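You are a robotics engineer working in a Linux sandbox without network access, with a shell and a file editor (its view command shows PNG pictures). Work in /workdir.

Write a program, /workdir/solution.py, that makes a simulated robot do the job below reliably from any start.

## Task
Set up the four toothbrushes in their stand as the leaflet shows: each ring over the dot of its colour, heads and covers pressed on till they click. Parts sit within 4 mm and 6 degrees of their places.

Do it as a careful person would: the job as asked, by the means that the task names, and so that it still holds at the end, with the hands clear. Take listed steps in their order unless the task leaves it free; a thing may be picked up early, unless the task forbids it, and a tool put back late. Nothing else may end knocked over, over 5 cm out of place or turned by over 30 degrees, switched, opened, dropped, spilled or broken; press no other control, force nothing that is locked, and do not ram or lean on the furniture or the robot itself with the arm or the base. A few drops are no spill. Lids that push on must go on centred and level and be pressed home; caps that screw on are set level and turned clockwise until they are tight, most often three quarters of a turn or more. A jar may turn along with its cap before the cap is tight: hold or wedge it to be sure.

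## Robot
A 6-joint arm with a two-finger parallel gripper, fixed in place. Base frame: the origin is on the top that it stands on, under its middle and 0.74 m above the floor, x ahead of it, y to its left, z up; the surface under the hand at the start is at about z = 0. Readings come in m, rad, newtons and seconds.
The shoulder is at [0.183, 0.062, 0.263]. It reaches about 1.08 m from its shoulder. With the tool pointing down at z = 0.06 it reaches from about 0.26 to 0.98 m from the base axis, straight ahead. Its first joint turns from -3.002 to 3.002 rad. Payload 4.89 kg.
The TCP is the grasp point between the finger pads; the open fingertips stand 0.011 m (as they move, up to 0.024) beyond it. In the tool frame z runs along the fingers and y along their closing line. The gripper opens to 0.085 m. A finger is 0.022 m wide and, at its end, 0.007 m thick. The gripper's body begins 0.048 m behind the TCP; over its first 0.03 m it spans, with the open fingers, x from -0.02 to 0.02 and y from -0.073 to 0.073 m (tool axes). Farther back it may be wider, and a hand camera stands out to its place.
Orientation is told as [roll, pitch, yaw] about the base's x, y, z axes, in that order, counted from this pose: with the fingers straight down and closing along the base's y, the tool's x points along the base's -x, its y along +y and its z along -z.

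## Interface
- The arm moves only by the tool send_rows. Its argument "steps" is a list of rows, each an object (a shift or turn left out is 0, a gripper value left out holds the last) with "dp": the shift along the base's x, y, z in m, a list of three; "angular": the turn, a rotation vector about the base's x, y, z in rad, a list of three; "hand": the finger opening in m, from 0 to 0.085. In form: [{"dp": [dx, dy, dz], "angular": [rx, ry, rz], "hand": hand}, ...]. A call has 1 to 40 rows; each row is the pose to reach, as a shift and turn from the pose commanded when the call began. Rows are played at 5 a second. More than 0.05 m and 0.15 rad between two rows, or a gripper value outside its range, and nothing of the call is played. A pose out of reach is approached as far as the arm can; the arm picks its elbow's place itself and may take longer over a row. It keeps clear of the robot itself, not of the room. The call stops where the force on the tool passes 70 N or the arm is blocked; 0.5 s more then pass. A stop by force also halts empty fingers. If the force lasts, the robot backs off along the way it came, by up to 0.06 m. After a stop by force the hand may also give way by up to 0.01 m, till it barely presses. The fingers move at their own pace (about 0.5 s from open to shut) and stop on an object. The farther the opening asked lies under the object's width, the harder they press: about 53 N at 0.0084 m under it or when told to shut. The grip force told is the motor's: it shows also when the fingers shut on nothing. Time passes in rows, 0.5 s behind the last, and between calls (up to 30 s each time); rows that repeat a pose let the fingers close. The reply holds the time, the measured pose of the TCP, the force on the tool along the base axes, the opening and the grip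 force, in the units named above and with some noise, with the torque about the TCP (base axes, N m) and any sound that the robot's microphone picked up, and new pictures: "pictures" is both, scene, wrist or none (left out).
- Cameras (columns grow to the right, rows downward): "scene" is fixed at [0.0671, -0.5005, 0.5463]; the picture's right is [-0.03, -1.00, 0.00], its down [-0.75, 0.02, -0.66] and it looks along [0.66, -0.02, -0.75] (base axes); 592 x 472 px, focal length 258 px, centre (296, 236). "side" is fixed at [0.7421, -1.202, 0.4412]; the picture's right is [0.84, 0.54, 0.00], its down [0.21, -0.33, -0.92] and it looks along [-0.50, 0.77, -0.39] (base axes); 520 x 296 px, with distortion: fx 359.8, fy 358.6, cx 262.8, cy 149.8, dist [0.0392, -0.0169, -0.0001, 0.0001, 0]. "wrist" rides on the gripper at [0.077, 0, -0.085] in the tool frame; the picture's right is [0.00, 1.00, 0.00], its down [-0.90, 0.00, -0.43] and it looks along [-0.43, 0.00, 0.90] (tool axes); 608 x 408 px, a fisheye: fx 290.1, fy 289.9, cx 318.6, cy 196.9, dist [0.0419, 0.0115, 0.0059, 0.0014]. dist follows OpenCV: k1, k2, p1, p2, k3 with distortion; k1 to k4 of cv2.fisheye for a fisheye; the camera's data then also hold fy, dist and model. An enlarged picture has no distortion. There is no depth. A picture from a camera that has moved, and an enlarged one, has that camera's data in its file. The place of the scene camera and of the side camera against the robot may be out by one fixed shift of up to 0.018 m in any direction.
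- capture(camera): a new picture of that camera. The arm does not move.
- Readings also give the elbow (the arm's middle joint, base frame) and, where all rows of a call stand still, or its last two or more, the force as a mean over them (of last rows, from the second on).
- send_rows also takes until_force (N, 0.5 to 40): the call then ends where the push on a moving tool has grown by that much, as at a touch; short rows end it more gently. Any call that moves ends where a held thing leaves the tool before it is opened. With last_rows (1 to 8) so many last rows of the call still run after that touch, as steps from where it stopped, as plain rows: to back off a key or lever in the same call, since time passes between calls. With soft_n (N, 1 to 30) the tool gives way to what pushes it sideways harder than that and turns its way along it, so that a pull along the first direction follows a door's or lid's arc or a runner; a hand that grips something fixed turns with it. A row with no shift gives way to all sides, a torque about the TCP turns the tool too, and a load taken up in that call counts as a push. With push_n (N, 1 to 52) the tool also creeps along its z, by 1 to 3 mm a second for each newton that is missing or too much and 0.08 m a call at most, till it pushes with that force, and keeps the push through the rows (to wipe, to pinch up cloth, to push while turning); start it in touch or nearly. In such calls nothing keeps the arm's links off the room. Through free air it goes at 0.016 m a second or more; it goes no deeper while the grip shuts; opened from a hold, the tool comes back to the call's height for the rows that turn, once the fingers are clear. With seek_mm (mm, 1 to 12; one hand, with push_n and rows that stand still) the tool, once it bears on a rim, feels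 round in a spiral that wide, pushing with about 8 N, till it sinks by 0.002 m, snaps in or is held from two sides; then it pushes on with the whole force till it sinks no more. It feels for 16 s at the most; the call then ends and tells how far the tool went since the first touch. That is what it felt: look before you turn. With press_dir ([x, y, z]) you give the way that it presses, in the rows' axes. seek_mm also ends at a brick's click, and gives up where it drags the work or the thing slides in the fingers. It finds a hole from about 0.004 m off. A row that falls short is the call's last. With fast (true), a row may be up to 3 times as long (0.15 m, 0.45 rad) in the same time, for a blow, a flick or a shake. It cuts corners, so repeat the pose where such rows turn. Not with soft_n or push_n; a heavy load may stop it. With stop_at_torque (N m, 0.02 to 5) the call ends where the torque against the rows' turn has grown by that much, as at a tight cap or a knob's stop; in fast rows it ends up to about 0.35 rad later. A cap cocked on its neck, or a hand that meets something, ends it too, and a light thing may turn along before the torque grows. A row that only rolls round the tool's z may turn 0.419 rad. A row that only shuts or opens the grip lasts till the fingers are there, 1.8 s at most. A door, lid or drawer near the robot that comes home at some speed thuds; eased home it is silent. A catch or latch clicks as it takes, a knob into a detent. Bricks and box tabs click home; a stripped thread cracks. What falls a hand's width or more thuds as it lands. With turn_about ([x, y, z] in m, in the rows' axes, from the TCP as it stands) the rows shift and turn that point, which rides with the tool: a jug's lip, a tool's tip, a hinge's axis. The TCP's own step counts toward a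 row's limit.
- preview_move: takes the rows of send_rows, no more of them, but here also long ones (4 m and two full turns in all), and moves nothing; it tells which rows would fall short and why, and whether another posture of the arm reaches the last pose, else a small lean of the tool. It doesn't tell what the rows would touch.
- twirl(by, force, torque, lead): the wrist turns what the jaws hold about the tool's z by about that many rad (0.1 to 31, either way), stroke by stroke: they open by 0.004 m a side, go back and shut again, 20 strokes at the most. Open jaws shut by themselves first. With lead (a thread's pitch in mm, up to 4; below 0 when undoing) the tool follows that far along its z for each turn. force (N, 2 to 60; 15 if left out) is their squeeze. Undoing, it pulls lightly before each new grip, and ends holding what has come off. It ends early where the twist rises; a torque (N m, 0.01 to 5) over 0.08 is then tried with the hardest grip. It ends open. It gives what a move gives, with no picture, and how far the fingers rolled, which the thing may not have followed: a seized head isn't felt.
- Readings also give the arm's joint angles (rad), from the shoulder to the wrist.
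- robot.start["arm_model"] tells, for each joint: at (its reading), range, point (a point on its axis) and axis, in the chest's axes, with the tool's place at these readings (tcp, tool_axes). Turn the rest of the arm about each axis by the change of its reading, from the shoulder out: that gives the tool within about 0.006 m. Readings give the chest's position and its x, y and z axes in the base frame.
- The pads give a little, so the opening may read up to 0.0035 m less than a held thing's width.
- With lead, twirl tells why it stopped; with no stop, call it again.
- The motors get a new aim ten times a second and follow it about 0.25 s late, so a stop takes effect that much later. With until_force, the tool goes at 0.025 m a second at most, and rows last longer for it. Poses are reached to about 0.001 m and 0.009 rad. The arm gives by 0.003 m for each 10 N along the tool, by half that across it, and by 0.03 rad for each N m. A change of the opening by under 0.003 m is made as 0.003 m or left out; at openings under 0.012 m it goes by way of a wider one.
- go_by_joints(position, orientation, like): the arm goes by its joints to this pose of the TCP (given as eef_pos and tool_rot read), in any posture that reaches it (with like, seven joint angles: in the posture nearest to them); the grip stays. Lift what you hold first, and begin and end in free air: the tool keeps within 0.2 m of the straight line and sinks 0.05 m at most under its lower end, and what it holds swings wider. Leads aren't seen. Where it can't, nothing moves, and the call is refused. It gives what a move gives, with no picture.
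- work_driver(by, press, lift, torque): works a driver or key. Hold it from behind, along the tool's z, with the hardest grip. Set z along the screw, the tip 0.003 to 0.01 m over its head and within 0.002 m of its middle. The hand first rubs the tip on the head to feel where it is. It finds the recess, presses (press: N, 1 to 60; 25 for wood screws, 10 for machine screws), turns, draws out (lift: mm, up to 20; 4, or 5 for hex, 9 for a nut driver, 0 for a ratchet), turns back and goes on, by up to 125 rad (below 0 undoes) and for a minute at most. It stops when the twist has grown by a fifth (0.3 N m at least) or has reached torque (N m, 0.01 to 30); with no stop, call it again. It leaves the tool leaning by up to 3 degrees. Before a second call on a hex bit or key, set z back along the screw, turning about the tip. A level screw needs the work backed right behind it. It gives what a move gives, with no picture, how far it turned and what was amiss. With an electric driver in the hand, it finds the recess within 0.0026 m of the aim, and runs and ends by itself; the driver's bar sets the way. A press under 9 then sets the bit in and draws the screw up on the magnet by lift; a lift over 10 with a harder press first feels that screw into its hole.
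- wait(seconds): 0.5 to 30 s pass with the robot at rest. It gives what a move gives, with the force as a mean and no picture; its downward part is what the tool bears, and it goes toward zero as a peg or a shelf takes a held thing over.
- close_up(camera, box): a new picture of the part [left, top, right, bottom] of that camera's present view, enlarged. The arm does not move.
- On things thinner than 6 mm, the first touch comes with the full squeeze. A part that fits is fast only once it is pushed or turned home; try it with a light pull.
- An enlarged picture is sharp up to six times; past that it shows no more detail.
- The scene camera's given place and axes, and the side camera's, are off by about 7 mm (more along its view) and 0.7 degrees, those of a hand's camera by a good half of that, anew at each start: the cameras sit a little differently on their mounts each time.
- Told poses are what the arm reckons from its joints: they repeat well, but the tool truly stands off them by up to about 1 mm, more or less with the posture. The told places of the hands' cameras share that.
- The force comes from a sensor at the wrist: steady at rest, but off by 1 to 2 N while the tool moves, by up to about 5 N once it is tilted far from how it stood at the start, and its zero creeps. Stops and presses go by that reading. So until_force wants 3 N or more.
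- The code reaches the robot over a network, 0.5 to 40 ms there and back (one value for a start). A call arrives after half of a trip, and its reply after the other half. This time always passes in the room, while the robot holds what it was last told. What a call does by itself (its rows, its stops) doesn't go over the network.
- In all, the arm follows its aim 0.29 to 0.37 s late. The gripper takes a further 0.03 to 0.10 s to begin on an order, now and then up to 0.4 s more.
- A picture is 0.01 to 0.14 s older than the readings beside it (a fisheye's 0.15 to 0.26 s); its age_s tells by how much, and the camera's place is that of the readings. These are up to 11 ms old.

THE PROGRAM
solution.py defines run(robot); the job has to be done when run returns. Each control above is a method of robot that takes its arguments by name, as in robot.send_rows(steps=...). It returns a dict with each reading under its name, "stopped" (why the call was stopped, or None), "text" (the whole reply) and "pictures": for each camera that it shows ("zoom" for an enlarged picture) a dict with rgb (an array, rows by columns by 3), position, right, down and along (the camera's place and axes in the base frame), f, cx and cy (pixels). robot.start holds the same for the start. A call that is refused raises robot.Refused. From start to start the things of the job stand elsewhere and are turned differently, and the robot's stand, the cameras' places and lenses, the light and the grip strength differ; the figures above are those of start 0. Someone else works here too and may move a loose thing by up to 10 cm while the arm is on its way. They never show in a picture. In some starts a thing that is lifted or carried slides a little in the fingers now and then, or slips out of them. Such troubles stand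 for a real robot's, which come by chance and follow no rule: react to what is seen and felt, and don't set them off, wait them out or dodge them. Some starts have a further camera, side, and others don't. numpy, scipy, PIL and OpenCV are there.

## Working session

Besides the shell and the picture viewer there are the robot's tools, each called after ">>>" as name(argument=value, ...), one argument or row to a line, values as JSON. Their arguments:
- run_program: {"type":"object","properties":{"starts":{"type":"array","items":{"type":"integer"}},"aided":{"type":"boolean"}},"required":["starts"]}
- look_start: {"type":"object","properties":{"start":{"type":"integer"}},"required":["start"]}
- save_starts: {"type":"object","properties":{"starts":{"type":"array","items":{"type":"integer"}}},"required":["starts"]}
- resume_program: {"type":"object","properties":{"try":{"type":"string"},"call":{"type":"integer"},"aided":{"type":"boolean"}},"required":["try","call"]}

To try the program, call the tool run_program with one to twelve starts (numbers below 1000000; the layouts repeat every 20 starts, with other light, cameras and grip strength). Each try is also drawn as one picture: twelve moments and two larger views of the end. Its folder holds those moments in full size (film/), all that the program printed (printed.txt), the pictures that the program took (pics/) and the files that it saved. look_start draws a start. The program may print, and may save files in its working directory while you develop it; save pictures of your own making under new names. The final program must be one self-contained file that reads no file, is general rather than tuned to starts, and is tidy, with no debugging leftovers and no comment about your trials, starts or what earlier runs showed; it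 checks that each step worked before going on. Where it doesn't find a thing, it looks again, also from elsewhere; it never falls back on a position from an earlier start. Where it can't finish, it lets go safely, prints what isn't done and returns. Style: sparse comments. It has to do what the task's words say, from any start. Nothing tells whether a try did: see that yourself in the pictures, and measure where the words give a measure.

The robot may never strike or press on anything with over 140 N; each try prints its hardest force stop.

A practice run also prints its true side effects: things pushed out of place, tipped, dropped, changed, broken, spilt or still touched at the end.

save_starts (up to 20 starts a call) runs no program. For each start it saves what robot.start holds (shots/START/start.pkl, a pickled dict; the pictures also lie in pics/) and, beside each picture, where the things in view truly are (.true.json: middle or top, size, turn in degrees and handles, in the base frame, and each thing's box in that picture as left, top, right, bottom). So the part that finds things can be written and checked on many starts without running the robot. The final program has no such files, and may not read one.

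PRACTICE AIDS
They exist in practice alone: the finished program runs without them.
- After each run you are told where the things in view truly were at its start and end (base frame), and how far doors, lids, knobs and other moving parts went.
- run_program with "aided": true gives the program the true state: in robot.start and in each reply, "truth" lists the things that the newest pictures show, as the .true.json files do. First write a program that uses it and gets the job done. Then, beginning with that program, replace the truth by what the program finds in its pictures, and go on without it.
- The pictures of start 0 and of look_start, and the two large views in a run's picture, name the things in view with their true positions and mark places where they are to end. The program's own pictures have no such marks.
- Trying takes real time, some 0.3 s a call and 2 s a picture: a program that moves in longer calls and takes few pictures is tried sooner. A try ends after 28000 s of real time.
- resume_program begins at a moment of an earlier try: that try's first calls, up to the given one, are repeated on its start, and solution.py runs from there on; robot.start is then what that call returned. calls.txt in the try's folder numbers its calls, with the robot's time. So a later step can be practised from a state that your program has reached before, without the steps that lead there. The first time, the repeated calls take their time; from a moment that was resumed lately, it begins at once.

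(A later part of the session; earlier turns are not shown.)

```bash
cd /workdir && cat src/h_job.py
```

```text
# ---------------------------------------------------------------- what is known of the table

@dataclass(frozen=True)
class Kind:
    """How a part is held, put on and told in a picture. Lengths are in m."""
    width: float
    opening: float
    squeeze: float
    low: float  # the pads may bear from this height over its foot
    high: float  # to this one
    seat: float  # where its foot ends, over the handle's foot
    gate: float  # where its foot passes the way in
    slack: float  # it goes freely till it is this far over its seat
    tiers: tuple  # radius and top of each part of its hull
    good_fit: float  # shares of its outline that lie on edges
    least_fit: float
    lying_fit: float
    faced: bool = False
    clicks: bool = False
    bias: float = 0.0
    sway: float = 0.003

    @property
    def hand(self):
        """Points on the open hand, and on the fingertips once they have closed on the part."""
        closed = hand_points(self.width + 2 * MM)
        return np.vstack([hand_points(self.opening), closed[closed[:, 2] > 0.015]])


KINDS = {
    'handle': Kind(width=0.0267, opening=0.037, squeeze=0.018, low=0.086, high=0.112, seat=0.0, gate=0.028,
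                   slack=-0.004, tiers=((0.0136, 0.113), (0.0102, 0.118), (0.0055, 0.147)),
                   good_fit=0.52, least_fit=0.34, lying_fit=0.46, faced=True),
    'ring': Kind(width=0.0184, opening=0.028, squeeze=0.012, low=0.0012, high=0.009, seat=0.118, gate=0.127,
                 slack=-0.004, tiers=((0.0094, 0.009),), good_fit=0.58, least_fit=0.5, lying_fit=0.2),
    'head': Kind(width=0.013, opening=0.024, squeeze=0.0, low=0.008, high=0.023, seat=0.127, gate=0.147,
                 slack=0.014, tiers=((0.009, 0.066),), good_fit=0.52, least_fit=0.4, lying_fit=0.36,
                 faced=True, clicks=True, sway=0.015),
    'cover': Kind(width=0.0255, opening=0.040, squeeze=0.017, low=0.052, high=0.084, seat=0.112, gate=0.193,
                  slack=0.009, tiers=((0.013, 0.086),), good_fit=0.4, least_fit=0.26, lying_fit=0.3,
                  clicks=True, bias=0.0015),
}
STEPS = list(KINDS)


class Part:
    """`pose` is where the part was last seen, `place` the hole that it stands in or over."""

    def __init__(self, name, pose, colour=None):
        self.name, self.pose, self.colour = name, pose, colour
        self.kind, self.shape = KINDS[name], SHAPES[name]
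        self.place, self.fast, self.lost, self.face_unseen = None, False, False, name == 'handle'
        self.tries, self.searches, self.bumps, self.margin = 12, 0, [], 0.5 * MM

    @property
    def lying(self):
        return self.pose.tilt > 45 * DEG

    @property
    def middle(self):
        return self.pose.at(self.shape.length / 2)

    @property
    def way_out(self):
        """The shift that takes the fingers from their grip to clear above the part."""
        return max(0.04, self.shape.length - self.kind.low + 0.014) * (Z if self.lying else self.pose.R[:, 2])

    def faced(self, pose, view):
        """The pose, for a handle turned to where the view shows its button."""
        turned = see_button(pose, view) if self.name == 'handle' else None
        self.face_unseen &= turned is None
        return turned or pose

    def shyness(self, tool):
        """What speaks against a grip near those in which the hand met something."""
        return sum(30 * np.exp(-(apart(tool, bump) / 0.025) ** 2) for bump in self.bumps)

    def lose(self):
        self.lost, self.face_unseen = True, self.name == 'handle'

    def blocks(self):
        if not self.lying:
            return [post(self.pose.at(top / 2), radius + top / 2 * self.pose.tilt, self.pose.p[2] + top)
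                    for radius, top in self.kind.tiers]
        top = max(self.pose.p[2], self.pose.at(self.shape.length)[2]) + self.shape.radius
        return [Block(upright(self.middle, self.pose.heading), (self.shape.length / 2, self.shape.radius), MM, top)]

    def box(self, pose=None, margin=0.0):
        r, length = self.shape.radius + margin, self.shape.length
        return (pose or self.pose)(list(itertools.product((-r, r), (-r, r), (-margin / 2, length + margin / 2))))


class Table:
    """The things on the table. The robot's hand and what it holds are the Job's business."""

    def __init__(self):
        self.stand, self.dots = None, None
        self.trays, self.fixtures, self.parts = [], [], []
        self.held = None

    def resting(self, but=None):
        return [part for part in self.parts if not part.lost and part is not self.held and part is not but]

    @property
    def centre(self):
        return (self.trays[0].p + self.trays[1].p) / 2

    def member(self, name, place):
        return next((part for part in self.parts if part.name == name and part.place == place), None)

    def is_on(self, name, place):
        part = self.member(name, place)
        return bool(part) and not part.lost and part is not self.held and part.fast == part.kind.clicks

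    def is_ready(self, name, place):
        return all(self.is_on(earlier, place) for earlier in STEPS[:STEPS.index(name)])

    def home(self, part, place):
        return self.stand @ upright(HOLES[place] + Z * part.kind.seat)

    def is_over(self, part, place):
        return np.linalg.norm((part.pose.p - self.home(part, place).p)[:2]) < 0.02

    def bodies(self, but=None):
        """The parts' hulls. A lost part may still be on its brush."""
        return [block for part in self.parts if part is not self.held and part is not but
                and (part.place is not None or not part.lost) for block in part.blocks()]

    def is_taken(self, part, pose):
        """Whether another part is known to be where the pose would put this one."""
        return clearance(pose.at(part.shape.length / 2)[None], self.bodies(part)) < 0

    def floors(self):
        stand = [Block(self.stand, STAND_HALF, 0.01, STAND.length)] if self.stand else []
        return stand + [Block(tray, TRAY_HALF, 0.014, TRAY_FLOOR) for tray in self.trays]

    def floor(self, points):
        return np.max([block.top * (block.beside(points) < 0) for block in self.floors()], 0)

    def blocks(self, but=None):
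        found = self.floors() + self.fixtures + self.bodies(but)
        found += [Block(tray, TRAY_HALF, 0.014, TRAY_RIM, TRAY_WALL) for tray in self.trays]
        if self.trays:
            found += [post(self.trays[0](slot), 0.017, CUP_TOP) for slot in BACK_ROW]
            found += [post(self.trays[1](slot), 0.003, 0.02) for slot in FRONT_ROW]
        return found

    def fence(self, trays, otherwise):
        """Until their contents are known, trays count as tall. The leaflet stands behind them."""
        places = np.array([tray.p for tray in trays] or [otherwise])
        back = places[:, 0].min() - TRAY_HALF[0] - 0.13
        self.fixtures = [Block(upright((back - 0.3, places[:, 1].mean(), 0)), (0.3, 0.7), 0.01, 0.295)]
        self.fixtures += [Block(tray, TRAY_HALF + 0.02, 0.01, 0.155) for tray in trays]

    def furnish(self, handles, heads):
        """Notes the two trays, the parts in their slots, and the tub at the end of the row."""
        self.trays = [handles, heads]
        self.fence(self.trays, handles.p)
        outward = np.sign(handles.inverse()(heads.p)[1]) * -Y
        self.fixtures[1:] = [Block(handles @ upright(outward * 0.29 - X * 0.1), (0.16, 0.13), 0.01, 0.1)]
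        self.parts = [Part(name, tray @ upright(slot)) for name, tray, row in
                      (('handle', handles, BACK_ROW), ('head', heads, FRONT_ROW), ('cover', heads, BACK_ROW))
                      for slot in row]
        for colour in self.dots:
            self.parts.append(Part('ring', handles @ upright(0.06 * X), colour))
            self.parts[-1].lose()

    def move(self, poses):
        """The stand and the trays are now at these poses; what stood in them has gone along."""
        for part in self.resting():
            for block, pose in zip(self.floors(), poses):
                if block.beside(part.pose.p) < 0:
                    part.pose = pose @ block.place.inverse() @ part.pose
                    break
        self.stand, *self.trays = poses

    def walls(self, part):
        """What stands up from the floor near the part."""
        return [block for block in self.blocks(part)
                if block.beside(part.middle) < 0.3 and block.top > self.floor(part.middle) + MM]

    def low_room(self, tools, part, hand):
        """The clearance of the hand at each of the tool poses, close over the floor by the part."""
        walls = self.walls(part)
        points, body = np.array([tool(hand) for tool in tools]), hand[:, 2] < -0.04
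        above = points[..., 2] - self.floor(points)
        room = np.minimum(clearance(points[:, ~body], walls), clearance(points[:, body], walls) - 0.008)
        return np.where((above.min(1) < MM) | (above[:, body].min(1) < 0.01), -0.02, room)

    def room(self, tools, part, pose):
        """The clearance of the open hand at each of the tool poses, taken round the standing part at that pose."""
        near = [block for block in self.blocks(part) if block.top > pose.p[2] + part.kind.low - MM
                and block.beside(pose.p) < 0.2
                and (block.beside(pose.p) > 0 or block.top > pose.at(part.kind.high)[2])]
        hand = part.kind.hand
        return clearance(np.array([tool(hand) for tool in tools]), near)

    def free_spots(self, near):
        """Bare places on the top, along the row of trays, the best first."""
        a, b = (tray.p for tray in self.trays)
        spots = combine(a + (b - a) * np.linspace(-0.1, 1.1, 19)[:, None], np.arange(-0.06, 0.19, 0.03)[:, None] * X)
        room = np.min([block.beside(spots) for block in self.blocks()], 0)
        order = np.argsort(0.05 * np.linalg.norm(spots - near, axis=1) - np.minimum(room, 0.08))
        return spots[order][room[order] > 0.03]


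# ---------------------------------------------------------------- moving about and looking

class Scout(Table):
    def __init__(self, robot):
        super().__init__()
        self.robot, self.arm, self.in_hand, self.wary = robot, Arm(robot), None, False

    def hull(self):
        hand = hand_points(self.arm.opening)
        return np.vstack([hand, body_points(self.held.shape, self.in_hand)]) if self.held else hand

    def others(self, but=None):
        """What may hide a thing from the camera."""
        held = [(self.held.shape, self.arm.tool @ self.in_hand)] if self.held else []
        return held + [(part.shape, part.pose) for part in self.resting(but)]

    def route(self, goal, joints):
        """Poses from here to over the goal, clear of all that is known, turning where the arm has room."""
        arm = self.arm
        start, end = tool_angles(arm.tool.R), tool_angles(goal.R)
        swing = joints[0] - joints[5] - arm.joints[0] + arm.joints[5]
        end[0] = start[0] + swing + wrap(end[0] - start[0] - swing)
        sweep = np.abs(end - start).sum()
        hub = (arm.tool.p + goal.p) / 2
        if sweep > 0.4:
            out = (hub - arm.pivots[0]) * (1, 1, 0)
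            hub = hub - out + unit(out) * np.clip(np.linalg.norm(out), 0.42, 0.7)
        line = np.vstack([np.linspace(arm.tool.p, hub, 50, endpoint=False), np.linspace(hub, goal.p, 51)])
        radius = np.linalg.norm((line[1:] - arm.pivots[0])[:, :2], axis=1)
        turns = np.clip(np.minimum(radius - 0.36, 0.76 - radius), 1e-3, 0.04)
        turns /= turns.sum()
        effort = np.maximum(np.linalg.norm(np.diff(line, axis=0), axis=1) / 0.04, turns * sweep / 0.135) + 1e-6
        table = np.c_[line, start + np.r_[0, np.cumsum(turns)][:, None] * (end - start)]
        rows = interp1d(np.r_[0, np.cumsum(effort)], table.T, fill_value='extrapolate')(
            np.linspace(0, effort.sum(), int(effort.sum()) + 2)).T
        poses, hull = [Pose(row[:3], tool_axes(*row[3:])) for row in rows], self.hull()
        blocks = self.blocks()
        if any(part.lost and part.name != 'ring' for part in self.parts):
            blocks.append(post(arm.pivots[0], 0.65 if self.held else 2, TALLEST))
        rise = rise_needed(np.array([pose(hull) for pose in poses]), blocks, 0.018)
        heights = rows[:, 2] + np.maximum(rise + (0.02 if self.held else 0.011), 0)
        needed = np.pad(np.where(rise > -0.03, heights, 0), 2, 'edge')
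        heights = np.maximum(heights, np.lib.stride_tricks.sliding_window_view(needed, 5).max(1))
        heights = np.minimum(np.maximum.accumulate(heights), np.maximum.accumulate(heights[::-1])[::-1])
        poses = [Pose([*pose.p[:2], z], pose.R) for pose, z in zip(poses, heights)]
        return poses[:1] * (2 if heights[0] > arm.tool.p[2] + 0.002 else 0) + poses[1:] + poses[-1:]

    def travel(self, goal):
        """Once something has gone wrong, the hand feels its way down."""
        arm, joints = self.arm, self.arm.solve(goal)
        if apart(goal, arm.tool) < 0.006 and arm.follow([goal], hold=0):
            return
        for attempt in range(0 if joints is None else 4):
            if attempt == 3 and self.stand:
                arm.unwind(self.stand.p)
            elif attempt >= 2:
                self.sidestep(goal)
            route = self.route(goal, joints)
            if self.wary and route[-1].p[2] > goal.p[2] + 0.008:
                there = arm.follow(route, step=0.045, hold=0) and arm.follow([goal], step=0.01, hold=1, until_force=8)
            else:
                there = arm.follow(route + [goal], step=0.045, hold=1)
            if there:
                return
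            if arm.stopped:
                raise Trouble('the hand met something on its way')
        arm.misses.append(goal)
        raise Trouble('the arm could not get there')

    def sidestep(self, goal):
        """Where the arm stops short of the robot's own body: a little outwards, then round the base."""
        arm = self.arm
        out = unit((arm.tool.p - arm.pivots[0]) * (1, 1, 0))
        side = np.cross(Z, out) * np.sign(np.cross(out, goal.p - arm.tool.p)[2])
        poses = [arm.tool.shifted(0.02 * out + way * side) for way in (0, 0.04, 0.08, 0.12)]
        rise = rise_needed(np.vstack([pose(self.hull()) for pose in poses]), self.blocks(), 0.018) + 0.011
        arm.follow([pose.shifted(Z * max(rise, 0)) for pose in poses], hold=0)

    def go_up(self):
        """Straight up, over anything that may stand where it is not known to."""
        rise = TALLEST + 0.01 - self.arm.tool(self.hull())[:, 2].min()
        if rise > 0:
            self.arm.follow([self.arm.tool.shifted(Z * rise)], hold=0)

    def look_at(self, point, distance, yaw, lean=15 * DEG):
        """Points the wrist camera at the place, from as near that direction as the arm allows."""
        if not self.held:
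            self.arm.opening = 0.085
        choices = itertools.product(np.arange(-6, 6) * np.pi / 6, (0, -0.4, 0.3, -0.7), (0, 0.05, 0.12))
        hull, blocks = self.hull(), self.blocks()
        for off, tip, back in sorted(choices, key=lambda c: abs(c[0]) + 3 * abs(c[1]) + 20 * c[2]):
< truncated lines 300-793 >
...(loose, default=None, key=lambda other: clearance(tool(part.kind.hand), other.blocks()))

    def make_room(self, part):
        if part.lying and (other := self.hindrance(part)):
            self.pick(other, other.pose)
            self.park()
        else:
            self.drag(part)

    def parking(self, spot, yaw, stands):
        """The tool's pose that has the held part standing or lying on the spot."""
        part, fingers = self.held, self.in_hand.R[2]
        rest = Pose() if stands else laid(part.shape).spun(-np.arctan2(fingers[1], fingers[0]))
        tool = upright(spot, yaw) @ rest @ self.in_hand.inverse()
        return tool.shifted(Z * max(0.0, MM - tool(hand_points(part.kind.width))[:, 2].min()))

    def can_stand_up(self, part, pose):
        part.pose = pose
        with suppress(HemmedIn):
            return self.plan_rescue(part)[1]

    def park(self, stands=True):
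        """Puts the held part on a bare spot and lets go of it."""
        arm, part = self.arm, self.held
        self.go_up()
        hull = np.vstack([hand_points(part.kind.opening), body_points(part.shape, self.in_hand)])
        blocks = self.blocks()
        yaws = sorted(np.arange(12) * np.pi / 6, key=lambda a: apart(self.parking(X, a, stands), Pose(X, arm.tool.R)))
        for spot, yaw in itertools.product(self.free_spots(arm.tool.p), yaws):
            tool = self.parking(spot, yaw, stands)
            if (clearance(tool(hull), blocks) > 0.015 and self.links_clear(tool)
                    and (stands or self.can_stand_up(part, tool @ self.in_hand))):
                break
        else:
            raise Trouble('there is no room to put it down')
        self.travel(tool.shifted(0.2 * Z))
        arm.follow([tool.shifted(0.03 * Z)])
        if stands:
            self.see_held(arm.picture(part.box(arm.tool @ self.in_hand)))
            tool = self.parking(spot, (arm.tool @ self.in_hand).yaw, stands)
        arm.follow([tool.shifted(0.012 * Z)])
        arm.follow([tool.shifted(-0.004 * Z)], step=0.002, until_force=3)
        part.place = None
        self.release()
        self.go_up()

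    # putting a part on

    def best_turn(self, part, goal):
        """How far the goal must turn for the hand's sake; a round part goes on with the camera in front."""
        spins = np.arange(-18, 18) * 10 * DEG
        tools = [goal.spun(a) @ self.in_hand.inverse() for a in spins]
        room = self.room(tools, part, goal)
        if part.kind.faced:
            costs = np.abs(spins) + 10 * (room < 2 * MM)
        else:
            facing = np.cos([tool_angles(tool.R)[0] - self.stand.yaw for tool in tools])
            costs = (np.maximum(0.012 - room, 0) / 0.003) ** 2 + facing
        for i in np.argsort(costs):
            if self.arm.reaches(tools[i].shifted(Z * (part.kind.gate - part.kind.seat + 0.03)), tools[i]):
                return spins[i]
        raise Trouble('its place is out of reach')

    def see_target(self, part, place, view):
        """Where the part's way in truly is, as a shift from where it should be."""
        if part.name == 'handle':
            pose, share = fit_level(STAND, self.stand, view, 0.006, 1.5 * DEG, self.others())
            if share < 0.4:
                raise Trouble('the stand is not where it was')
            return (pose(HOLES[place]) - self.stand(HOLES[place])) * (1, 1, 0)
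        below = self.member('head' if part.name == 'cover' else 'handle', place)
        others, start = self.others(below), self.home(below, place)
        start = upright([*below.pose.p[:2], start.p[2]], below.pose.yaw)
        pose, _ = search(below.shape, [start], lattice(4 * MM, 0.5 * MM), [view], 0.4 * MM, others)
        spread = (0.002, 0.002, 1e-4, below.kind.sway, below.kind.sway, 0.05)
        pose, share = refine(below.shape, pose, [view], spread, others=others)
        if share < below.kind.least_fit:
            raise Trouble('the brush is not where it was')
        return (pose.at(part.kind.gate - below.kind.seat) - self.stand(HOLES[place])) * (1, 1, 0)

    def carry(self, part, place):
        """Brings the part over its place and measures both. Returns the pose that it is to take."""
        arm, kind, home = self.arm, part.kind, self.home(part, place)
        goal = home.spun(self.best_turn(part, home))
        for higher in (0, 0.006, 0.012, 0.003):
            self.travel(goal.shifted(Z * (kind.gate - kind.seat + 0.028 + higher)) @ self.in_hand.inverse())
            if arm.width < kind.width - 0.004:
                raise Dropped('it slipped out of the fingers')
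            below = self.stand(DOTS[place]) if part.name == 'handle' else part.box(goal.shifted(-0.015 * Z))
            view = arm.picture(np.vstack([part.box(arm.tool @ self.in_hand), below]))
            moved = self.see_held(view)
            off = self.see_target(part, place, view)
            if moved is not None and moved < 0.003:
                break
            if kind.faced:
                goal = home.spun(self.best_turn(part, home))
        return goal.shifted(off)

    def height(self, goal):
        return (self.arm.tool @ self.in_hand).p[2] - goal.p[2]

    def enter(self, part, goal):
        """Lowers the part through its way in; tells whether it went. A cover keeps off the bristles at first."""
        arm, kind = self.arm, part.kind
        bias = self.stand.R[:, 0] * kind.bias
        above = goal.shifted(bias + Z * (kind.gate - kind.seat + 2 * MM)) @ self.in_hand.inverse()
        arm.follow([above], step=0.02, hold=1)
        arm.settle(above, self.in_hand.p)
        free = arm.force[2]
        arm.shift(-6 * MM * Z)
        if arm.force[2] - free < 3:
            inside = arm.tool.shifted(Z * (kind.slack - self.height(goal)) - bias)
            arm.follow([inside], step=0.003, hold=1, until_force=5)
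            if self.height(goal) < max(kind.slack, -0.002) + 0.0045:
                return True
        arm.follow([above], step=0.02, hold=0)
        return False

    def put(self, part, place):
        """Where the part meets an edge, the robot looks again and feels round for the way in."""
        circle = np.array([(np.cos(a), np.sin(a), 0) for a in np.arange(6) * np.pi / 3]) * MM
        part.place = None
        self.arm.follow([self.arm.tool.shifted(part.way_out)], step=0.015, hold=1)
        for offsets in ([0], [0, *circle], [0, *2 * circle]):
            goal = self.carry(part, place)
            if any(self.enter(part, goal.shifted(off)) for off in offsets):
                part.place = place
                return
        raise Trouble('it would not go in')

    def twist(self, angle):
        """Turns the held part about its axis, as far towards that angle as the hand can follow; tells how far."""
        part, held = self.held, self.arm.tool @ self.in_hand
        tools = [held.spun(a) @ self.in_hand.inverse() for a in np.linspace(0, angle, int(abs(angle) / 0.1) + 2)[1:]]
        rooms = self.room(tools, part, held)
        free = [room > MM and self.arm.solve(tool) is not None for tool, room in zip(tools, rooms)]
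        tools = tools[:(free + [False]).index(False)]
        if tools:
            self.arm.follow(tools, hold=1)
        return wrap((self.arm.tool @ self.in_hand).yaw - held.yaw)

    def face(self, part):
        """Turns the part on its place to face the front; tells whether it does."""
        for _ in range(3):
            self.see_held(self.arm.picture(part.box(self.arm.tool @ self.in_hand)))
            angle = wrap(self.stand.yaw - (self.arm.tool @ self.in_hand).yaw)
            if abs(angle) > DEG:
                self.twist(angle)
            if abs(angle) < 3 * DEG:
                return True
        return False

    def press(self, part):
        arm, home = self.arm, self.home(part, part.place)
        free, clicks = arm.force[2], arm.clicks
        while arm.force[2] - free < (10 if arm.clicks > clicks else 52) and self.height(home) > -0.007:
            arm.shift(-4 * MM * Z)
        part.fast = arm.clicks > clicks
        arm.send([Pose([*arm.aim.p[:2], arm.tool.p[2]], arm.aim.R)] * 2)

    def tamp(self, ring, place):
        """Pushes a ring that hangs askew on its handle down onto its seat."""
        arm, home = self.arm, self.member('handle', place).pose @ upright(Z * ring.kind.seat)
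        arm.opening = 0.0145
        self.in_hand = Pose(Z * (ring.shape.length + finger_tip(arm.opening)), DOWN).inverse()
        tool = home.spun(self.best_turn(ring, home)) @ self.in_hand.inverse()
        self.travel(tool.shifted(0.04 * Z))
        arm.follow([tool], step=0.002, hold=0, until_force=6)
        ring.lose()

    # checking

    def misturns(self, place):
        """How far the handle, and the head once it is fast, face away from the front."""
        parts = [self.member(name, place) for name in ('handle', 'head')]
        return [wrap(part.pose.yaw - self.stand.yaw) for part in parts if part and part.fast == part.kind.clicks]

    def check_handle(self, place, side=None):
        """Measures the handle anew; a head that is fast has turned with it."""
        handle, head = self.member('handle', place), self.member('head', place)
        before, handle.face_unseen = handle.pose.yaw, True
        seen = self.locate(handle, side)
        self.find_face(handle)
        if head and head.fast:
            head.pose = head.pose.spun(handle.pose.yaw - before)
        for part in self.parts:
            if not seen and handle.face_unseen and part.place == place:
                part.lose()

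    def sits_right(self, part):
        """Whether the part is home; the topmost part of a brush also answers for the way it faces."""
        if part.place is None or not self.is_on(part.name, part.place):
            return False
        turns = self.misturns(part.place)
        straight = abs(np.mean(turns)) < 2.5 * DEG and np.abs(turns).max() < 5.5 * DEG
        later = STEPS[STEPS.index(part.name) + 1:]
        covered = any(self.is_on(name, part.place) and KINDS[name].clicks for name in later)
        home = np.linalg.norm(part.pose.p - self.home(part, part.place).p) < 3.5 * MM
        return covered or home and (straight or part.name == 'ring')

    # the whole

    def choose(self, name, place):
        """The part that is on that brush already, else a fallen one, else the nearest."""
        colour = list(self.dots)[place]
        free = [part for part in self.parts
                if part.name == name and part.place is None and part.colour in (None, colour) and part.tries > 0]
        return self.member(name, place) or min(free, default=None, key=lambda part: (
            not (part.lost or part.lying), np.linalg.norm(part.pose.p - self.stand.p)))

    def fit_on(self, part, place):
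        if part.name == 'ring' and self.is_over(part, place) and not self.member('head', place):
            self.tamp(part, place)
        if part.lost:
            self.search_for(part, place)
            if part.place is not None and (part.name == 'ring' or self.sits_right(part)):
                return
        elif part.lying:
            self.confirm(part)
        if part.lying:
            self.stand_up(part)
        self.pick(part, self.home(part, place))
        if part.fast:
            turned = self.twist(-np.mean(self.misturns(place)))
            for other in (self.member('handle', place), self.member('head', place)):
                other.pose = other.pose.spun(turned)
        else:
            if part.place is None:
                self.put(part, place)
            if (not part.kind.faced or self.face(part)) and part.kind.clicks:
                self.press(part)
        self.release()
        if part.name != 'handle':
            self.check_handle(place)
        self.confirm(part)

    def recover(self, part, place, trouble):
        """Leaves the hand empty and high, and looks what has changed."""
        self.wary = True
        if self.held and isinstance(trouble, Dropped):
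            fallen, self.held = self.held, None
            fallen.pose = self.arm.tool @ self.in_hand
            fallen.lose()
            self.arm.grip(fallen.kind.opening)
        elif self.held and self.held.place is not None:
            self.release()
        elif isinstance(trouble, HemmedIn) and (part.lying or part.name == 'ring'):
            self.make_room(part)
        self.go_up()
        self.review()
        if self.held:
            self.park()
        if part.name != 'handle' and self.is_on('handle', place):
            self.check_handle(place, self.stand.yaw + np.pi)

    def install(self, part, place):
        """Works on one part of one brush till it sits right or its tries are used up."""
        trouble = None
        while trouble or part.tries > 0 and self.is_ready(part.name, place) and not self.sits_right(part):
            try:
                if trouble:
                    self.recover(part, place, trouble)
                    trouble = None
                else:
                    part.tries -= 1
                    self.fit_on(part, place)
            except Trouble as error:
                part.tries -= 5 if isinstance(error, Missing) else bool(trouble)
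                trouble = self.faults[part.name, place] = error
                if part.tries < -8:
                    raise

    def build(self, place, names):
        for name in names:
            if part := self.choose(name, place):
                self.install(part, place)

    def work(self):
        """Each step of the leaflet is done on all four brushes, after a check of the steps before it."""
        self.survey()
        far_first = np.argsort(-np.linalg.norm(self.stand(HOLES) - self.trays[0].p, axis=1))
        for step, place in itertools.product(range(len(STEPS)), far_first):
            self.build(place, STEPS[:step + 1])
        for place in range(4):
            if self.is_on('handle', place):
                self.check_handle(place, self.stand.yaw + np.pi)
            self.build(place, STEPS)
        self.overview(self.stand.at(0.15))

    def give_up(self):
        """Sets down what the hand still holds, and lifts the hand."""
        with suppress(Trouble):
            if self.held:
                self.arm.follow([self.arm.tool.shifted(-self.arm.tool.p[2] * Z)], step=0.005, until_force=4)
                self.release()
        self.go_up()

    def report(self):
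        for (place, colour), name in itertools.product(enumerate(self.dots or ()), STEPS):
            part = self.member(name, place)
            if not (part and self.sits_right(part)):
                otherwise = 'it does not sit right' if part else 'it was not put on'
                print(f'The {name} of the {colour} brush is not done: {self.faults.get((name, place), otherwise)}.')


def run(robot):
    job = Job(robot)
    try:
        job.work()
    except Exception as trouble:
        print(f'The job is not finished: {trouble}.')
        job.give_up()
    job.report()
```

```bash
cd /workdir && sed -n 298,560p src/h_job.py
```

```text
        hull, blocks = self.hull(), self.blocks()
        for off, tip, back in sorted(choices, key=lambda c: abs(c[0]) + 3 * abs(c[1]) + 20 * c[2]):
            axes = tool_axes(yaw + off, lean + tip)
            eye = Pose((0, 0, 0), axes) @ self.arm.eye_in_tool
            goal = Pose(point - (distance + back) * eye.R @ unit(np.array([0, -0.15, 1])) - eye.p, axes)
            if clearance(goal(hull), blocks) > 0.015 and self.arm.reaches(goal):
                return self.travel(goal)
        raise Trouble('the arm could not look there')

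    def overview(self, point, yaw=0.0, enlarged=None):
        """A picture from over the place or, where the arm cannot get there, from where it is."""
        with suppress(Trouble):
            self.look_at(point, 0.32, yaw)
        return self.arm.picture(enlarged)

    def fixed_views(self):
        return [View(self.robot.capture(camera=name)['pictures'][name])
                for name in ('scene', 'side') if name in self.robot.start['pictures']]

    def guesses(self, shape):
        """Rough places of the stand or the trays: first from the start's picture, then from new ones."""
        for _, pose in find_slabs(View(self.robot.start['pictures']['scene']), shape, 1 if shape is STAND else 2):
            yield pose
        for views in (lambda: [self.arm.picture()], self.fixed_views):
            found = sorted((slab for view in views() for slab in find_slabs(view, shape, 3)), key=lambda s: -s[0])
            yield from (pose for merit, pose in found if merit > 0.45 and self.arm.within_reach(pose.p))

    def survey(self):
        scene = View(self.robot.start['pictures']['scene'])
        for tries_left in (2, 1, 0):
            self.fence([pose for _, pose in find_slabs(scene, TRAY, 2)], self.robot.start['eef_pos'])
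            try:
                self.find_stand()
                self.calibrate()
                self.furnish(*self.find_trays())
                return self.find_rings()
            except Trouble:
                self.go_up()
                if not tries_left:
                    raise

    def find_stand(self):
        for guess in self.guesses(STAND):
            view = self.overview(guess.at(STAND.length), self.arm.easy_yaw(guess.p))
            starts = [guess] + [pose for _, pose in find_slabs(view, STAND, 1)]
            pose, share = best_fit(fit_dots(start, view, 0.024, 6 * DEG) for start in starts)
            pose, dots = read_dots(pose, view)
            if share > 0.45 and dots:
                self.stand, self.dots = upright(pose.p * (1, 1, 0), pose.yaw), dots
                return
        raise Trouble('the stand was not found')

    def calibrate(self):
        """Looks at the stand's dots from several sides to learn how the wrist camera really sits."""
        arm, sightings = self.arm, []
        middle = arm.easy_yaw(self.stand.p)
        for off, lean, distance in ((0, 0, 0.2), (100, 5, 0.24), (50, 40, 0.26), (-50, -15, 0.29), (-110, 20, 0.26)):
            self.look_at(self.stand.at(STAND.length), distance, middle + off * DEG, lean * DEG)
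            view = arm.picture(self.stand(DOTS.reshape(-1, 3) * (1.5, 1.25, 1)))
            pose, share = fit_dots(self.stand, view, 0.02, 3 * DEG)
            if share < 0.5:
                raise Trouble('the stand did not stay in place')
            sightings.append((view, view.project(pose(DOTS.reshape(-1, 3)))))
            arm.mount, self.stand = calibrate(sightings, self.stand)

    def fit_slab(self, shape, guess, view):
        """The stand or a tray at or near the guess, or None."""
        starts = [pose.spun(np.pi * (np.cos(pose.yaw - guess.yaw) < 0)).shifted(Z * guess.p[2])
                  for _, pose in find_slabs(view, shape, 2) if np.linalg.norm(pose.p - guess.p) < 0.14]
        pose, share = best_fit(fit_level(shape, start, view, 0.02, 4.5 * DEG) for start in [guess] + starts)
        return pose if share > 0.25 else None

    def find_trays(self):
        found = {}
        for guess in self.guesses(TRAY):
            if any(np.linalg.norm(guess.p - tray.p) < 0.12 for tray in found.values()):
                continue
            tray = self.fit_slab(TRAY, guess, self.overview(guess.p))
            if not tray:
                continue
            view = self.arm.picture(tray(np.vstack(TRAY.lines)))
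            tray, _ = fit_level(TRAY, tray, view, 0.003, 1.2 * DEG, step=0.5 * MM)
            name, tray = read_tray(tray, view)
            found[name] = tray
            if len(found) == 2:
                return found['handle'], found['head']
        raise Trouble('the two trays were not found')

    def find_leaflet(self):
        """Draws the fence back to the leaflet itself, since what rolls may end at its foot."""
        pose = upright(self.centre - 0.22 * X)
        view = self.overview(pose.at(0.1))
        for reach, swing, step in ((0.14, 24 * DEG, 4 * MM), (0.008, 3 * DEG, MM)):
            pose, share = fit_level(LEAFLET, pose, view, reach, swing, step=step)
        if share > 0.5:
            self.fixtures[:1] = [Block(pose @ upright(-0.45 * X), (0.3, 0.7), 0.01, 0.295),
                                 Block(pose @ BOARD @ upright(-0.07 * X), (0.07, 0.212), MM, 0.275)]

    def review(self):
        """Looks whether the stand, a tray or a loose ring has been moved."""
        poses = []
        for shape, old in zip((STAND, TRAY, TRAY), (self.stand, *self.trays)):
            new = self.fit_slab(shape, old, self.overview(old.at(shape.length)))
            poses.append(new if new and apart(new, old) > 0.004 else old)
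        self.move(poses)
        self.find_rings()

    def find_rings(self):
        """Finds the rings that lie flat on or near the handles' tray.
        One that seems to be where a close look has missed it stays lost."""
        middle = self.trays[0](0.06 * X)
        rings = [part for part in self.parts if part.name == 'ring' and part.place is None and part is not self.held
                 and not part.lying and np.linalg.norm((part.pose.p - middle)[:2]) < 0.16]
        missed = [ring for ring in rings if ring.lost]
        for ring in rings:
            ring.lost = True
        views = self.loose_things(middle, 0.16) if rings else []
        for ring in rings:
            for pose in self.candidates(ring, views, middle, lying=False)[:1]:
                ring.pose, ring.lost = pose, ring in missed and np.linalg.norm(pose.p - ring.pose.p) < 0.008

    def is_open(self, point):
        """Whether the point is on the open top round the trays."""
        ahead, aside, _ = point - self.centre
        fenced = clearance(point[None], self.fixtures) < 0
        return abs(ahead) < 0.4 and abs(aside) < 0.7 and self.arm.within_reach(point) and not fenced

    def loose_things(self, middle, reach, bearing=0.0):
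        """Views of the place from two sides, in which the fingers and what is accounted for do not count."""
        views, aside = [], turn(Z * bearing) @ Y
        for side in sorted((1, -1), key=lambda side: side * aside @ (middle - self.arm.tool.p)):
            view = self.overview(middle + side * 0.07 * aside, enlarged=middle + lattice(reach, reach))
            hand = hand_points(view.opening)
            fingers = hand[(hand[:, 2] > -0.06) & (hand[:, 0] < 0.03)]
            for finger in (1, -1):
                view.overlook(view.tool(fingers[finger * fingers[:, 1] > 0.03]))
            for part in self.resting():
                view.overlook(body_points(part.shape, part.pose))
            for dot in self.stand(np.vstack([DOTS, SIDE_DOTS]).reshape(-1, 3)):
                view.overlook(dot + lattice(3 * MM, 3 * MM, np.eye(3)))
            for tray, (outer, inner) in itertools.product(self.trays, zip(TRAY.lines[:4], TRAY.lines[4:])):
                view.overlook(tray(np.vstack([outer, inner])))
                view.overlook(tray(outer * (1, 1, 0)))
                view.overlook(tray(inner * (1, 1, TRAY_FLOOR / TRAY_RIM)))
            views.append(view)
        return views

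    def candidates(self, part, views, middle, lying):
        """Poses in which the pictures may show the part, standing or lying, the likeliest first."""
        shape = STEM if part.name == 'head' else TUBE if part.name == 'cover' and lying else part.shape
        if part.name == 'ring':
            spots = [blob for view in views for blob in ring_blobs(view, middle, 0.2, self.dots[part.colour])]
            reach, step = 0.012, MM
        else:
            spots, reach, step = middle + lattice(0.1, 0.05), 0.025, (2 if lying else 1) * MM
        poses = [upright((0, 0, 0), yaw) @ laid(shape) for yaw in np.arange(72) * 5 * DEG] if lying else [Pose()]
        found = []
        for spot in np.reshape(spots, (-1, 3)) * (1, 1, 0):
            shifts = lattice(reach, step)
            shifts[:, 2] = self.floor(spot + shifts)
            found.append(search(shape, [pose.shifted(spot) for pose in poses], shifts, views, 0.6 * step))
        spread = (0.01, 0.01, 0.003, 0.1, 0.1, 0.1) if lying else (0.01, 0.01, 1e-4, 0.003, 0.003, 1e-4)
        fits = [refine(shape, pose, views, spread) for pose, _ in found if self.is_open(pose.at(shape.length / 2))]
        return [pose for pose, share in sorted(fits, key=lambda fit: -fit[1])
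                if share > 0.2 and not self.is_taken(part, pose)]

    def search_for(self, part, place):
        """Looks for a lost part: on the brush, where it was, and then farther and farther round.
        The nearest spot is seen from four sides, and each further search takes other sides."""
        last = part.pose
        self.go_up()
        if self.is_over(part, place):
            if self.examine(part, self.home(part, place), place):
                return
        elif self.examine(part, last if part.lying else upright([*last.p[:2], self.floor(last.p)], last.yaw)):
            return
        self.find_leaflet()
        spots = [spot for spot in last.p * (1, 1, 0) + lattice(0.8, 0.2)
                 if any(map(self.is_open, spot + lattice(0.07, 0.07)))]
        spots.sort(key=lambda spot: np.linalg.norm(spot - last.p))
        for i, spot in enumerate(spots[:1] + spots):
            views = self.loose_things(spot, 0.14, (part.searches + 2 * (i == 1)) * np.pi / 4)
            for lying in (False, True):
                if any(self.examine(part, pose) for pose in self.candidates(part, views, spot, lying)[:2]):
                    return
        part.pose, part.place, part.fast = last, None, False
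        part.searches += 1
        raise Missing('it was not found')

    def examine(self, part, pose, place=None):
        """Looks from two sides whether the lost part is at that pose."""
        part.pose, part.place, part.lost = pose, place, False
        with suppress(Trouble):
            seen = self.locate_lying(part) if part.lying else self.locate_twice(part)
            if seen and (place is not None or not self.is_taken(part, part.pose)):
                part.fast = part.fast and place is not None
                self.find_face(part)
                return True
        part.lose()
        self.go_up()
        return False

    def has_colour(self, part, pose, view):
        return part.colour is None or ring_colour(pose, view, self.dots, self.others(part)) == part.colour

    def locate(self, part, yaw=None):
        """Looks closely at a standing part, from here or from that side; corrects its pose if it is there."""
        if yaw is not None:
            try:
                self.look_at(part.middle, 0.22, yaw, -10 * DEG)
            except Trouble:
                return False
        view = self.arm.picture(part.box(margin=0.008))
        others, start, fits = self.others(part), upright(part.pose.p, part.pose.yaw), []
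        shifts, sway = lattice(8 * MM, 0.7 * MM), part.kind.sway
        spread = [0.01, 0.01, 1e-4, sway, sway, 0.3 if part.kind.faced else 1e-4]
        if part.place is None:
            start.p[2] = self.floor(start.p)
        elif part.name != 'handle':
            start.p[:2] = self.member('handle', part.place).pose.p[:2]
            shifts = combine(lattice(1.4 * MM, 0.7 * MM), lattice(9 * MM, MM, [Z]))
            spread[:3] = 0.0005, 0.0005, 0.01
        trials = [([start], shifts, spread, 1.0)]
        if part.name == 'head':
            trials.append(([start.spun(a) for a in np.arange(-180, 180, 8) * DEG], shifts, spread, 1.0))
        if part.place is None:
            leans = lattice(8, 1) * (4 if part.name == 'ring' else 1.5) * DEG
            poses = [start.swung(start.p, lean).shifted(Z * part.shape.radius * np.linalg.norm(lean)) for lean in leans]
            trials.append((poses, lattice(4 * MM, 0.7 * MM), [*spread[:3], 0.03, 0.03, spread[5]], 0.8))
        for poses, shifts, spread, trust in trials:
            pose, _ = search(part.shape, poses, shifts, [view], 0.5 * MM, others)
            prior = Pose([*start.p[:2], pose.p[2]], pose.R)
            pose, share = best_fit(refine(part.shape, spun, [view], spread, prior, others=others)
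                                   for spun in likely_spins(part.shape, pose, [view], 16 * DEG))
            fits.append((pose, share * trust))
            if share > part.kind.good_fit:
                break
        pose, share = best_fit(fits)
        if share < part.kind.least_fit or not self.has_colour(part, pose, view):
            return False
        pose = part.faced(pose, view)
        part.pose = pose if pose.tilt > 2 * DEG else upright(pose.p, pose.yaw)
        return True

    def locate_twice(self, part):
        """Whether looks from two sides agree on a standing part."""
        seen = []
        for yaw, needed in ((0.5, 0), (-1.2, 1), (2.4, 2)):
            if self.locate(part, yaw):
                seen.append(part.middle)
            if len(seen) == 2 or len(seen) < needed:
                break
        return len(seen) == 2 and np.linalg.norm(seen[0] - seen[1]) < 0.004

    def locate_lying(self, part):
        views = []
        for side in (1, -1):
            self.look_at(part.middle, 0.24, part.pose.heading + side * 1.0, -10 * DEG)
            views.append(self.arm.picture(part.box(margin=0.02)))
        pose, share = fit_lying(part.shape, part.pose, views, self.others(part))
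        if share < part.kind.lying_fit or not self.has_colour(part, pose, views[0]):
            return False
        middle = pose.at(part.shape.length / 2)
```

```bash
cd /workdir && sed -n 560,800p src/h_job.py
```

```text
        middle = pose.at(part.shape.length / 2)
        sunk = self.floor(middle) + part.shape.radius - max(pose.p[2], middle[2])
        part.pose = pose.shifted(Z * np.clip(sunk, 0, 2 * MM))
        return True

    def confirm(self, part):
        """Makes sure that the part is where it should be, if need be from another side."""
        yaw = tool_angles(self.arm.tool.R)[0]
        if not (self.locate_lying(part) if part.lying else self.locate(part) or self.locate(part, yaw + 1)):
            part.lose()
            raise Trouble('it is not where it was')
        self.find_face(part)

    def find_face(self, part):
        """Looks at a standing handle from side after side till its button has shown."""
        for side in (0, 2, -2, 1, -1, 3):
            if part.face_unseen and not part.lying:
                self.locate(part, part.pose.yaw + np.pi + side)


# ---------------------------------------------------------------- the job

class Job(Scout):
    def __init__(self, robot):
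        super().__init__(robot)
        self.faults = {}

    # taking a part

    def plan_grip(self, part, goal):
        """The best way to hold a standing part, as the tool's pose in the part's frame."""
        kind, tip = part.kind, finger_tip(part.kind.width)
        line = np.linspace(kind.low, kind.high, 12)[:, None] * Z
        grips, costs = [], []
        for azimuth, lean, offset in itertools.product(
                np.arange(24) * 15 * DEG, np.radians([0, 12, -12, 22, -22, 32, -32]), np.arange(-12, 13, 3) * MM):
            axes = tool_axes(azimuth, lean)
            end = turn(Z * azimuth)[:, 0] * offset + Z * (kind.low + 0.011 * abs(np.sin(lean)))
            grip = Pose(end - axes[:, 2] * tip, axes)
            x, _, z = grip.inverse()(line).T
            touch = (np.abs(x) < 0.0085) & (z < tip + 1e-6) & (z > tip - 0.036)
            on_button = part.name == 'handle' and abs(np.sin(azimuth)) > 0.75
            if touch.mean() > 0.55 and not on_button:
                grips.append(grip)
                costs.append(abs(lean) * 6 + 4 * (1 - touch.mean()) + 250 * abs(x[touch].mean())
                             + (2 if kind.faced else 0.3) * np.cos(azimuth) + part.shyness(part.pose @ grip))
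        room = self.room([part.pose @ grip for grip in grips], part, part.pose)
        if kind.faced:
            room = np.minimum(room, self.room([goal @ grip for grip in grips], part, goal))
        for i in np.argsort(np.array(costs) + (np.maximum(0.008 - room, 0) / 0.0025) ** 2):
            tool = part.pose @ grips[i]
            there = [goal.shifted(Z * z) @ grips[i] for z in (0, 0.06)] if kind.faced else []
            if room[i] > 0.5 * MM and self.arm.reaches(*there, tool.shifted(part.way_out), tool):
                return grips[i]
        raise HemmedIn('there is no way to take hold of it')

    def hover(self, part, tool):
        self.arm.opening = part.kind.opening
        self.travel(tool.shifted(part.way_out))

    def grasp(self, part, tool):
        arm = self.arm
        self.hover(part, tool)
        if not (arm.follow([tool], step=0.005, hold=1, until_force=5) or part.lying and apart(arm.tool, tool) < 0.0035):
            part.bumps.append(tool)
            part.margin = min(part.margin + 1.5 * MM, 5 * MM)
            raise Trouble('the fingers met something on the way down')
        arm.grip(part.kind.squeeze)
        if abs(arm.width - part.kind.width) > 0.003:
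            arm.grip(part.kind.opening)
            raise Trouble('the fingers did not close on it')
        self.held, self.in_hand = part, arm.tool.inverse() @ part.pose
        self.in_hand.p[1] = 0

    def pick(self, part, goal):
        for _ in range(3):
            grip, before = self.plan_grip(part, goal), part.pose
            self.hover(part, part.pose @ grip)
            self.confirm(part)
            if apart(part.pose, before) < 0.003:
                break
        self.grasp(part, part.pose @ grip)

    def see_held(self, view):
        """Measures how the part now sits in the fingers; tells by how much it has moved, if that shows."""
        part, tool = self.held, self.arm.tool
        before = tool @ self.in_hand
        frame = np.array([np.cross(tool.R[:, 1], before.R[:, 2]), tool.R[:, 1], before.R[:, 2]]).T
        spread = (0.002, 0.001, 0.002, 0.01, 0.02, 0.2 if part.kind.faced else 1e-4)
        across = lattice(1.5 * MM, 0.5 * MM, frame.T[1:2])
        fits = []
        for tilt, reach, slide in ((0, 2, 0), (0, 4, 14), *((tilt, 3, 8) for tilt in (3, -3, 7, -7, 12, -12))):
            shifts = combine(across, lattice(reach * MM, 0.6 * MM, frame.T[:1]),
                             lattice(slide * MM, 2 * MM, frame.T[2:]))
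            start = before.swung(tool.at(0.012), tool.R[:, 1] * tilt * DEG)
            pose, _ = search(part.shape, [start], shifts, [view], 0.5 * MM)
            fits.append(best_fit(refine(part.shape, spun, [view], spread, frame=frame)
                                 for spun in likely_spins(part.shape, pose, [view], 48 * DEG)))
            if fits[-1][1] > part.kind.good_fit:
                break
        pose, share = best_fit(fits)
        if share < part.kind.least_fit:
            return None
        pose = part.faced(pose, view)
        self.in_hand = tool.inverse() @ pose
        return apart(pose, before)

    def release(self):
        arm, part, held = self.arm, self.held, self.arm.tool @ self.in_hand
        part.pose, part.face_unseen, self.held = held, part.name == 'handle', None
        if not part.lying:
            part.pose = upright(held.p, held.yaw)
            if part.place is None:
                part.pose.p[2] = self.floor(held.p)
            elif part.fast or not part.kind.clicks:
                part.pose.p[2] = self.home(part, part.place).p[2]
        arm.grip(part.kind.opening)
        arm.follow([arm.tool.shifted(part.way_out)], step=0.02, hold=1)

    # standing up what has fallen

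    def links_clear(self, tool):
        """Whether the arm can lean the tool like that with its wrist clear of everything."""
        joints = self.arm.solve(tool)
        if joints is None or not self.arm.reaches(*(tool.shifted(Z * z) for z in (0.04, 0.08, 0.14, 0.2, 0))):
            return False
        pivots = self.arm.chain(joints)[2]
        links = np.linspace(pivots[2:5], pivots[3:6], 8).reshape(-1, 3)
        return links[:, 2].min() > 0.07 and clearance(links, self.blocks()) > 0.058

    def plan_rescue(self, part):
        """A grip on a lying part, and whether it leaves the hand over the top once the part is upright."""
        kind, pose, tip = part.kind, part.pose, finger_tip(part.kind.width)
        hand, closed = hand_points(kind.opening), hand_points(kind.width)
        heights = np.linspace(min(0.01, kind.high / 3), min(0.075, kind.high - MM), 7)
        tools, costs, stands = [], [], []
        for lean, roll, side, height, depth in itertools.product(
                np.radians([-40, -20, 0, 12, 22, 30, 38, 46, 56]), np.radians([0, 12, -12, 24, -24]), (1, -1),
                heights, np.minimum([0.011, 0.007, 0.004], part.shape.radius - 2 * MM)):
            level = tool_axes(pose.heading + np.pi * (side < 0), side * lean)
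            axes = turn(pose.R[:, 2] * roll) @ level
            corner = pose.at(height) + depth * unit(axes[:, 2] - axes[:, 2] @ pose.R[:, 2] * pose.R[:, 2])
            tools.append(Pose(corner - axes @ (-np.sign(side * lean) * 0.011, 0, tip), axes))
            drop = max(0.0, 2 * MM - pose.inverse()(tools[-1](closed))[:, 2].min())
            stands.append(lean > 0.3 and drop < 0.012)
            costs.append(2 * abs(roll) + abs(lean - 0.7) - 300 * depth + 20 * abs(height - part.shape.length / 2)
                         + (drop / MM if stands[-1] else 25) + part.shyness(tools[-1]))
        points = np.array([(pose.inverse() @ tool)(hand) for tool in tools])
        free, room = clearance(points, Part(part.name, Pose()).blocks()), self.low_room(tools, part, kind.hand)
        for i in np.argsort(costs + (np.maximum(0.005 - np.minimum(free, room), 0) / 0.0015) ** 2):
            if free[i] > 0.5 * MM and room[i] > part.margin and self.links_clear(tools[i]):
                return tools[i], stands[i]
        raise HemmedIn('there is no way to take hold of it')

    def stand_up(self, part):
        """Where the hand has no room to stand a lying part up at once, it first lays it down elsewhere."""
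        for _ in range(3):
            tool, stands = self.plan_rescue(part)
            self.go_up()
            self.travel(tool.shifted(0.2 * Z))
            self.grasp(part, tool)
            self.park(stands)
            if stands:
                return
            self.confirm(part)
        raise Trouble('it could not be stood up')

    def open_spots(self, part):
        """Shifts that take a part along the floor to where the hand has more room, the best first."""
        pose, kind = part.pose, part.kind
        axis = np.linspace(pose.p, pose.at(part.shape.length), 24) * (1, 1, 0)
        ways = np.r_[0:50:5, 50:190:10][:, None] * MM
        paths = np.array([ways * turn(Z * a)[:, 0] for a in pose.heading + np.arange(24) * 15 * DEG])
        gaps = clearance(axis + paths[:, :, None], self.walls(part))
        free = np.minimum.accumulate(gaps, 1) > min(gaps[0, 0], part.shape.radius) - MM
        shifts = paths[:, 1:][free[:, 1:]]
        ends = pose.at((kind.low + kind.high) / 2 if part.lying else 0) * (1, 1, 0) + shifts
        ends[:, 2] = self.floor(ends) + 0.0025
        yaws = pose.heading + np.arange(0, 360, 180 if part.lying else 45) * DEG
        tools = [Pose(end + Z * finger_tip(kind.opening), tool_axes(yaw)) for end in ends for yaw in yaws]
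        room = self.low_room(tools, part, kind.hand).reshape(len(ends), -1).max(1) if tools else np.zeros(0)
        costs = 0.05 * np.linalg.norm(shifts, axis=1) - np.minimum(room, 0.008)
        if part.name == 'head':  # rolled aside, a head rocks back
            costs += 0.4 * np.linalg.norm(np.cross(shifts, pose.R[:, 2]), axis=1)
        return shifts[np.argsort(costs)]

    def plan_drag(self, part):
        """A pose in which the shut fingertips bear on the part, their stroke, and the part's way into the open.
        A lying part rolls under the fingertips by half of what they move across it."""
        crests, axis = [part.pose.at(part.shape.length)], part.pose.R[:, 2]
        if part.lying:
            crests = [part.pose.at(part.kind.high * t) + Z * part.shape.radius for t in (0.2, 0.55, 0.9)]
        tilts = np.radians([0, 14, -14, 28, -28])
        for early, shift in itertools.product((0.5, 0), self.open_spots(part)[:12:3]):
            across = (shift - shift @ axis * axis) * part.lying
            share = min(1.0, 0.012 / (np.linalg.norm(across) + 1e-9))
            stroke, lead = (shift + across) * share, across * share * early
            tools, costs = [], []
            for yaw, lean, roll, crest in itertools.product(np.arange(8) * np.pi / 4, tilts, tilts, crests):
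                axes = tool_axes(part.pose.heading + yaw, lean, roll)
                tools.append(Pose(crest - lead - finger_tip(0) * axes[:, 2], axes))
                costs.append(8 * (abs(lean) + abs(roll)) + 300 * abs(lead @ axes[:, 1]) + part.shyness(tools[-1]))
            room = np.min([self.low_room([tool.shifted(stroke * t) for tool in tools], part, hand_points(0))
                           for t in np.linspace(0, 1, 3 + int(np.linalg.norm(stroke) / 0.03))], 0)
            for i in np.argsort(costs + (np.maximum(0.005 - room, 0) / 0.0015) ** 2):
                if room[i] > MM and self.links_clear(tools[i]) and self.links_clear(tools[i].shifted(stroke)):
                    return tools[i], stroke, shift * share
        raise Trouble('there is no way to get at it')

    def drag(self, part):
        """Draws a part that cannot be gripped away from what hems it in."""
        arm, lightly = self.arm, {'push_n': 4, 'press_dir': [0, 0, -1]}
        tool, stroke, way = self.plan_drag(part)
        part.bumps.append(tool)
        self.go_up()
        arm.opening = 0.0
        self.travel(tool.shifted(0.2 * Z))
        arm.follow([tool.shifted(0.06 * Z)], hold=0)
        if arm.follow([tool.shifted(0.008 * Z)], step=0.005, hold=0, until_force=5):
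            arm.follow([arm.tool], hold=8, **lightly)
            arm.follow([arm.tool.shifted(stroke)], step=0.003, **lightly)
        part.pose = part.pose.shifted(way)
        part.lose()

    def hindrance(self, part):
        """A loose, standing part that keeps the hand from a lying one, if moving such parts would help."""
        loose, tool = [other for other in self.resting(part) if other.place is None and not other.lying], None
        for other in loose:
            other.lost = True
        with suppress(HemmedIn):
            tool, _ = self.plan_rescue(part)
        for other in loose:
            other.lost = False
        return tool and min(loose, default=None, key=lambda other: clearance(tool(part.kind.hand), other.blocks()))

    def make_room(self, part):
        if part.lying and (other := self.hindrance(part)):
            self.pick(other, other.pose)
            self.park()
        else:
            self.drag(part)
```

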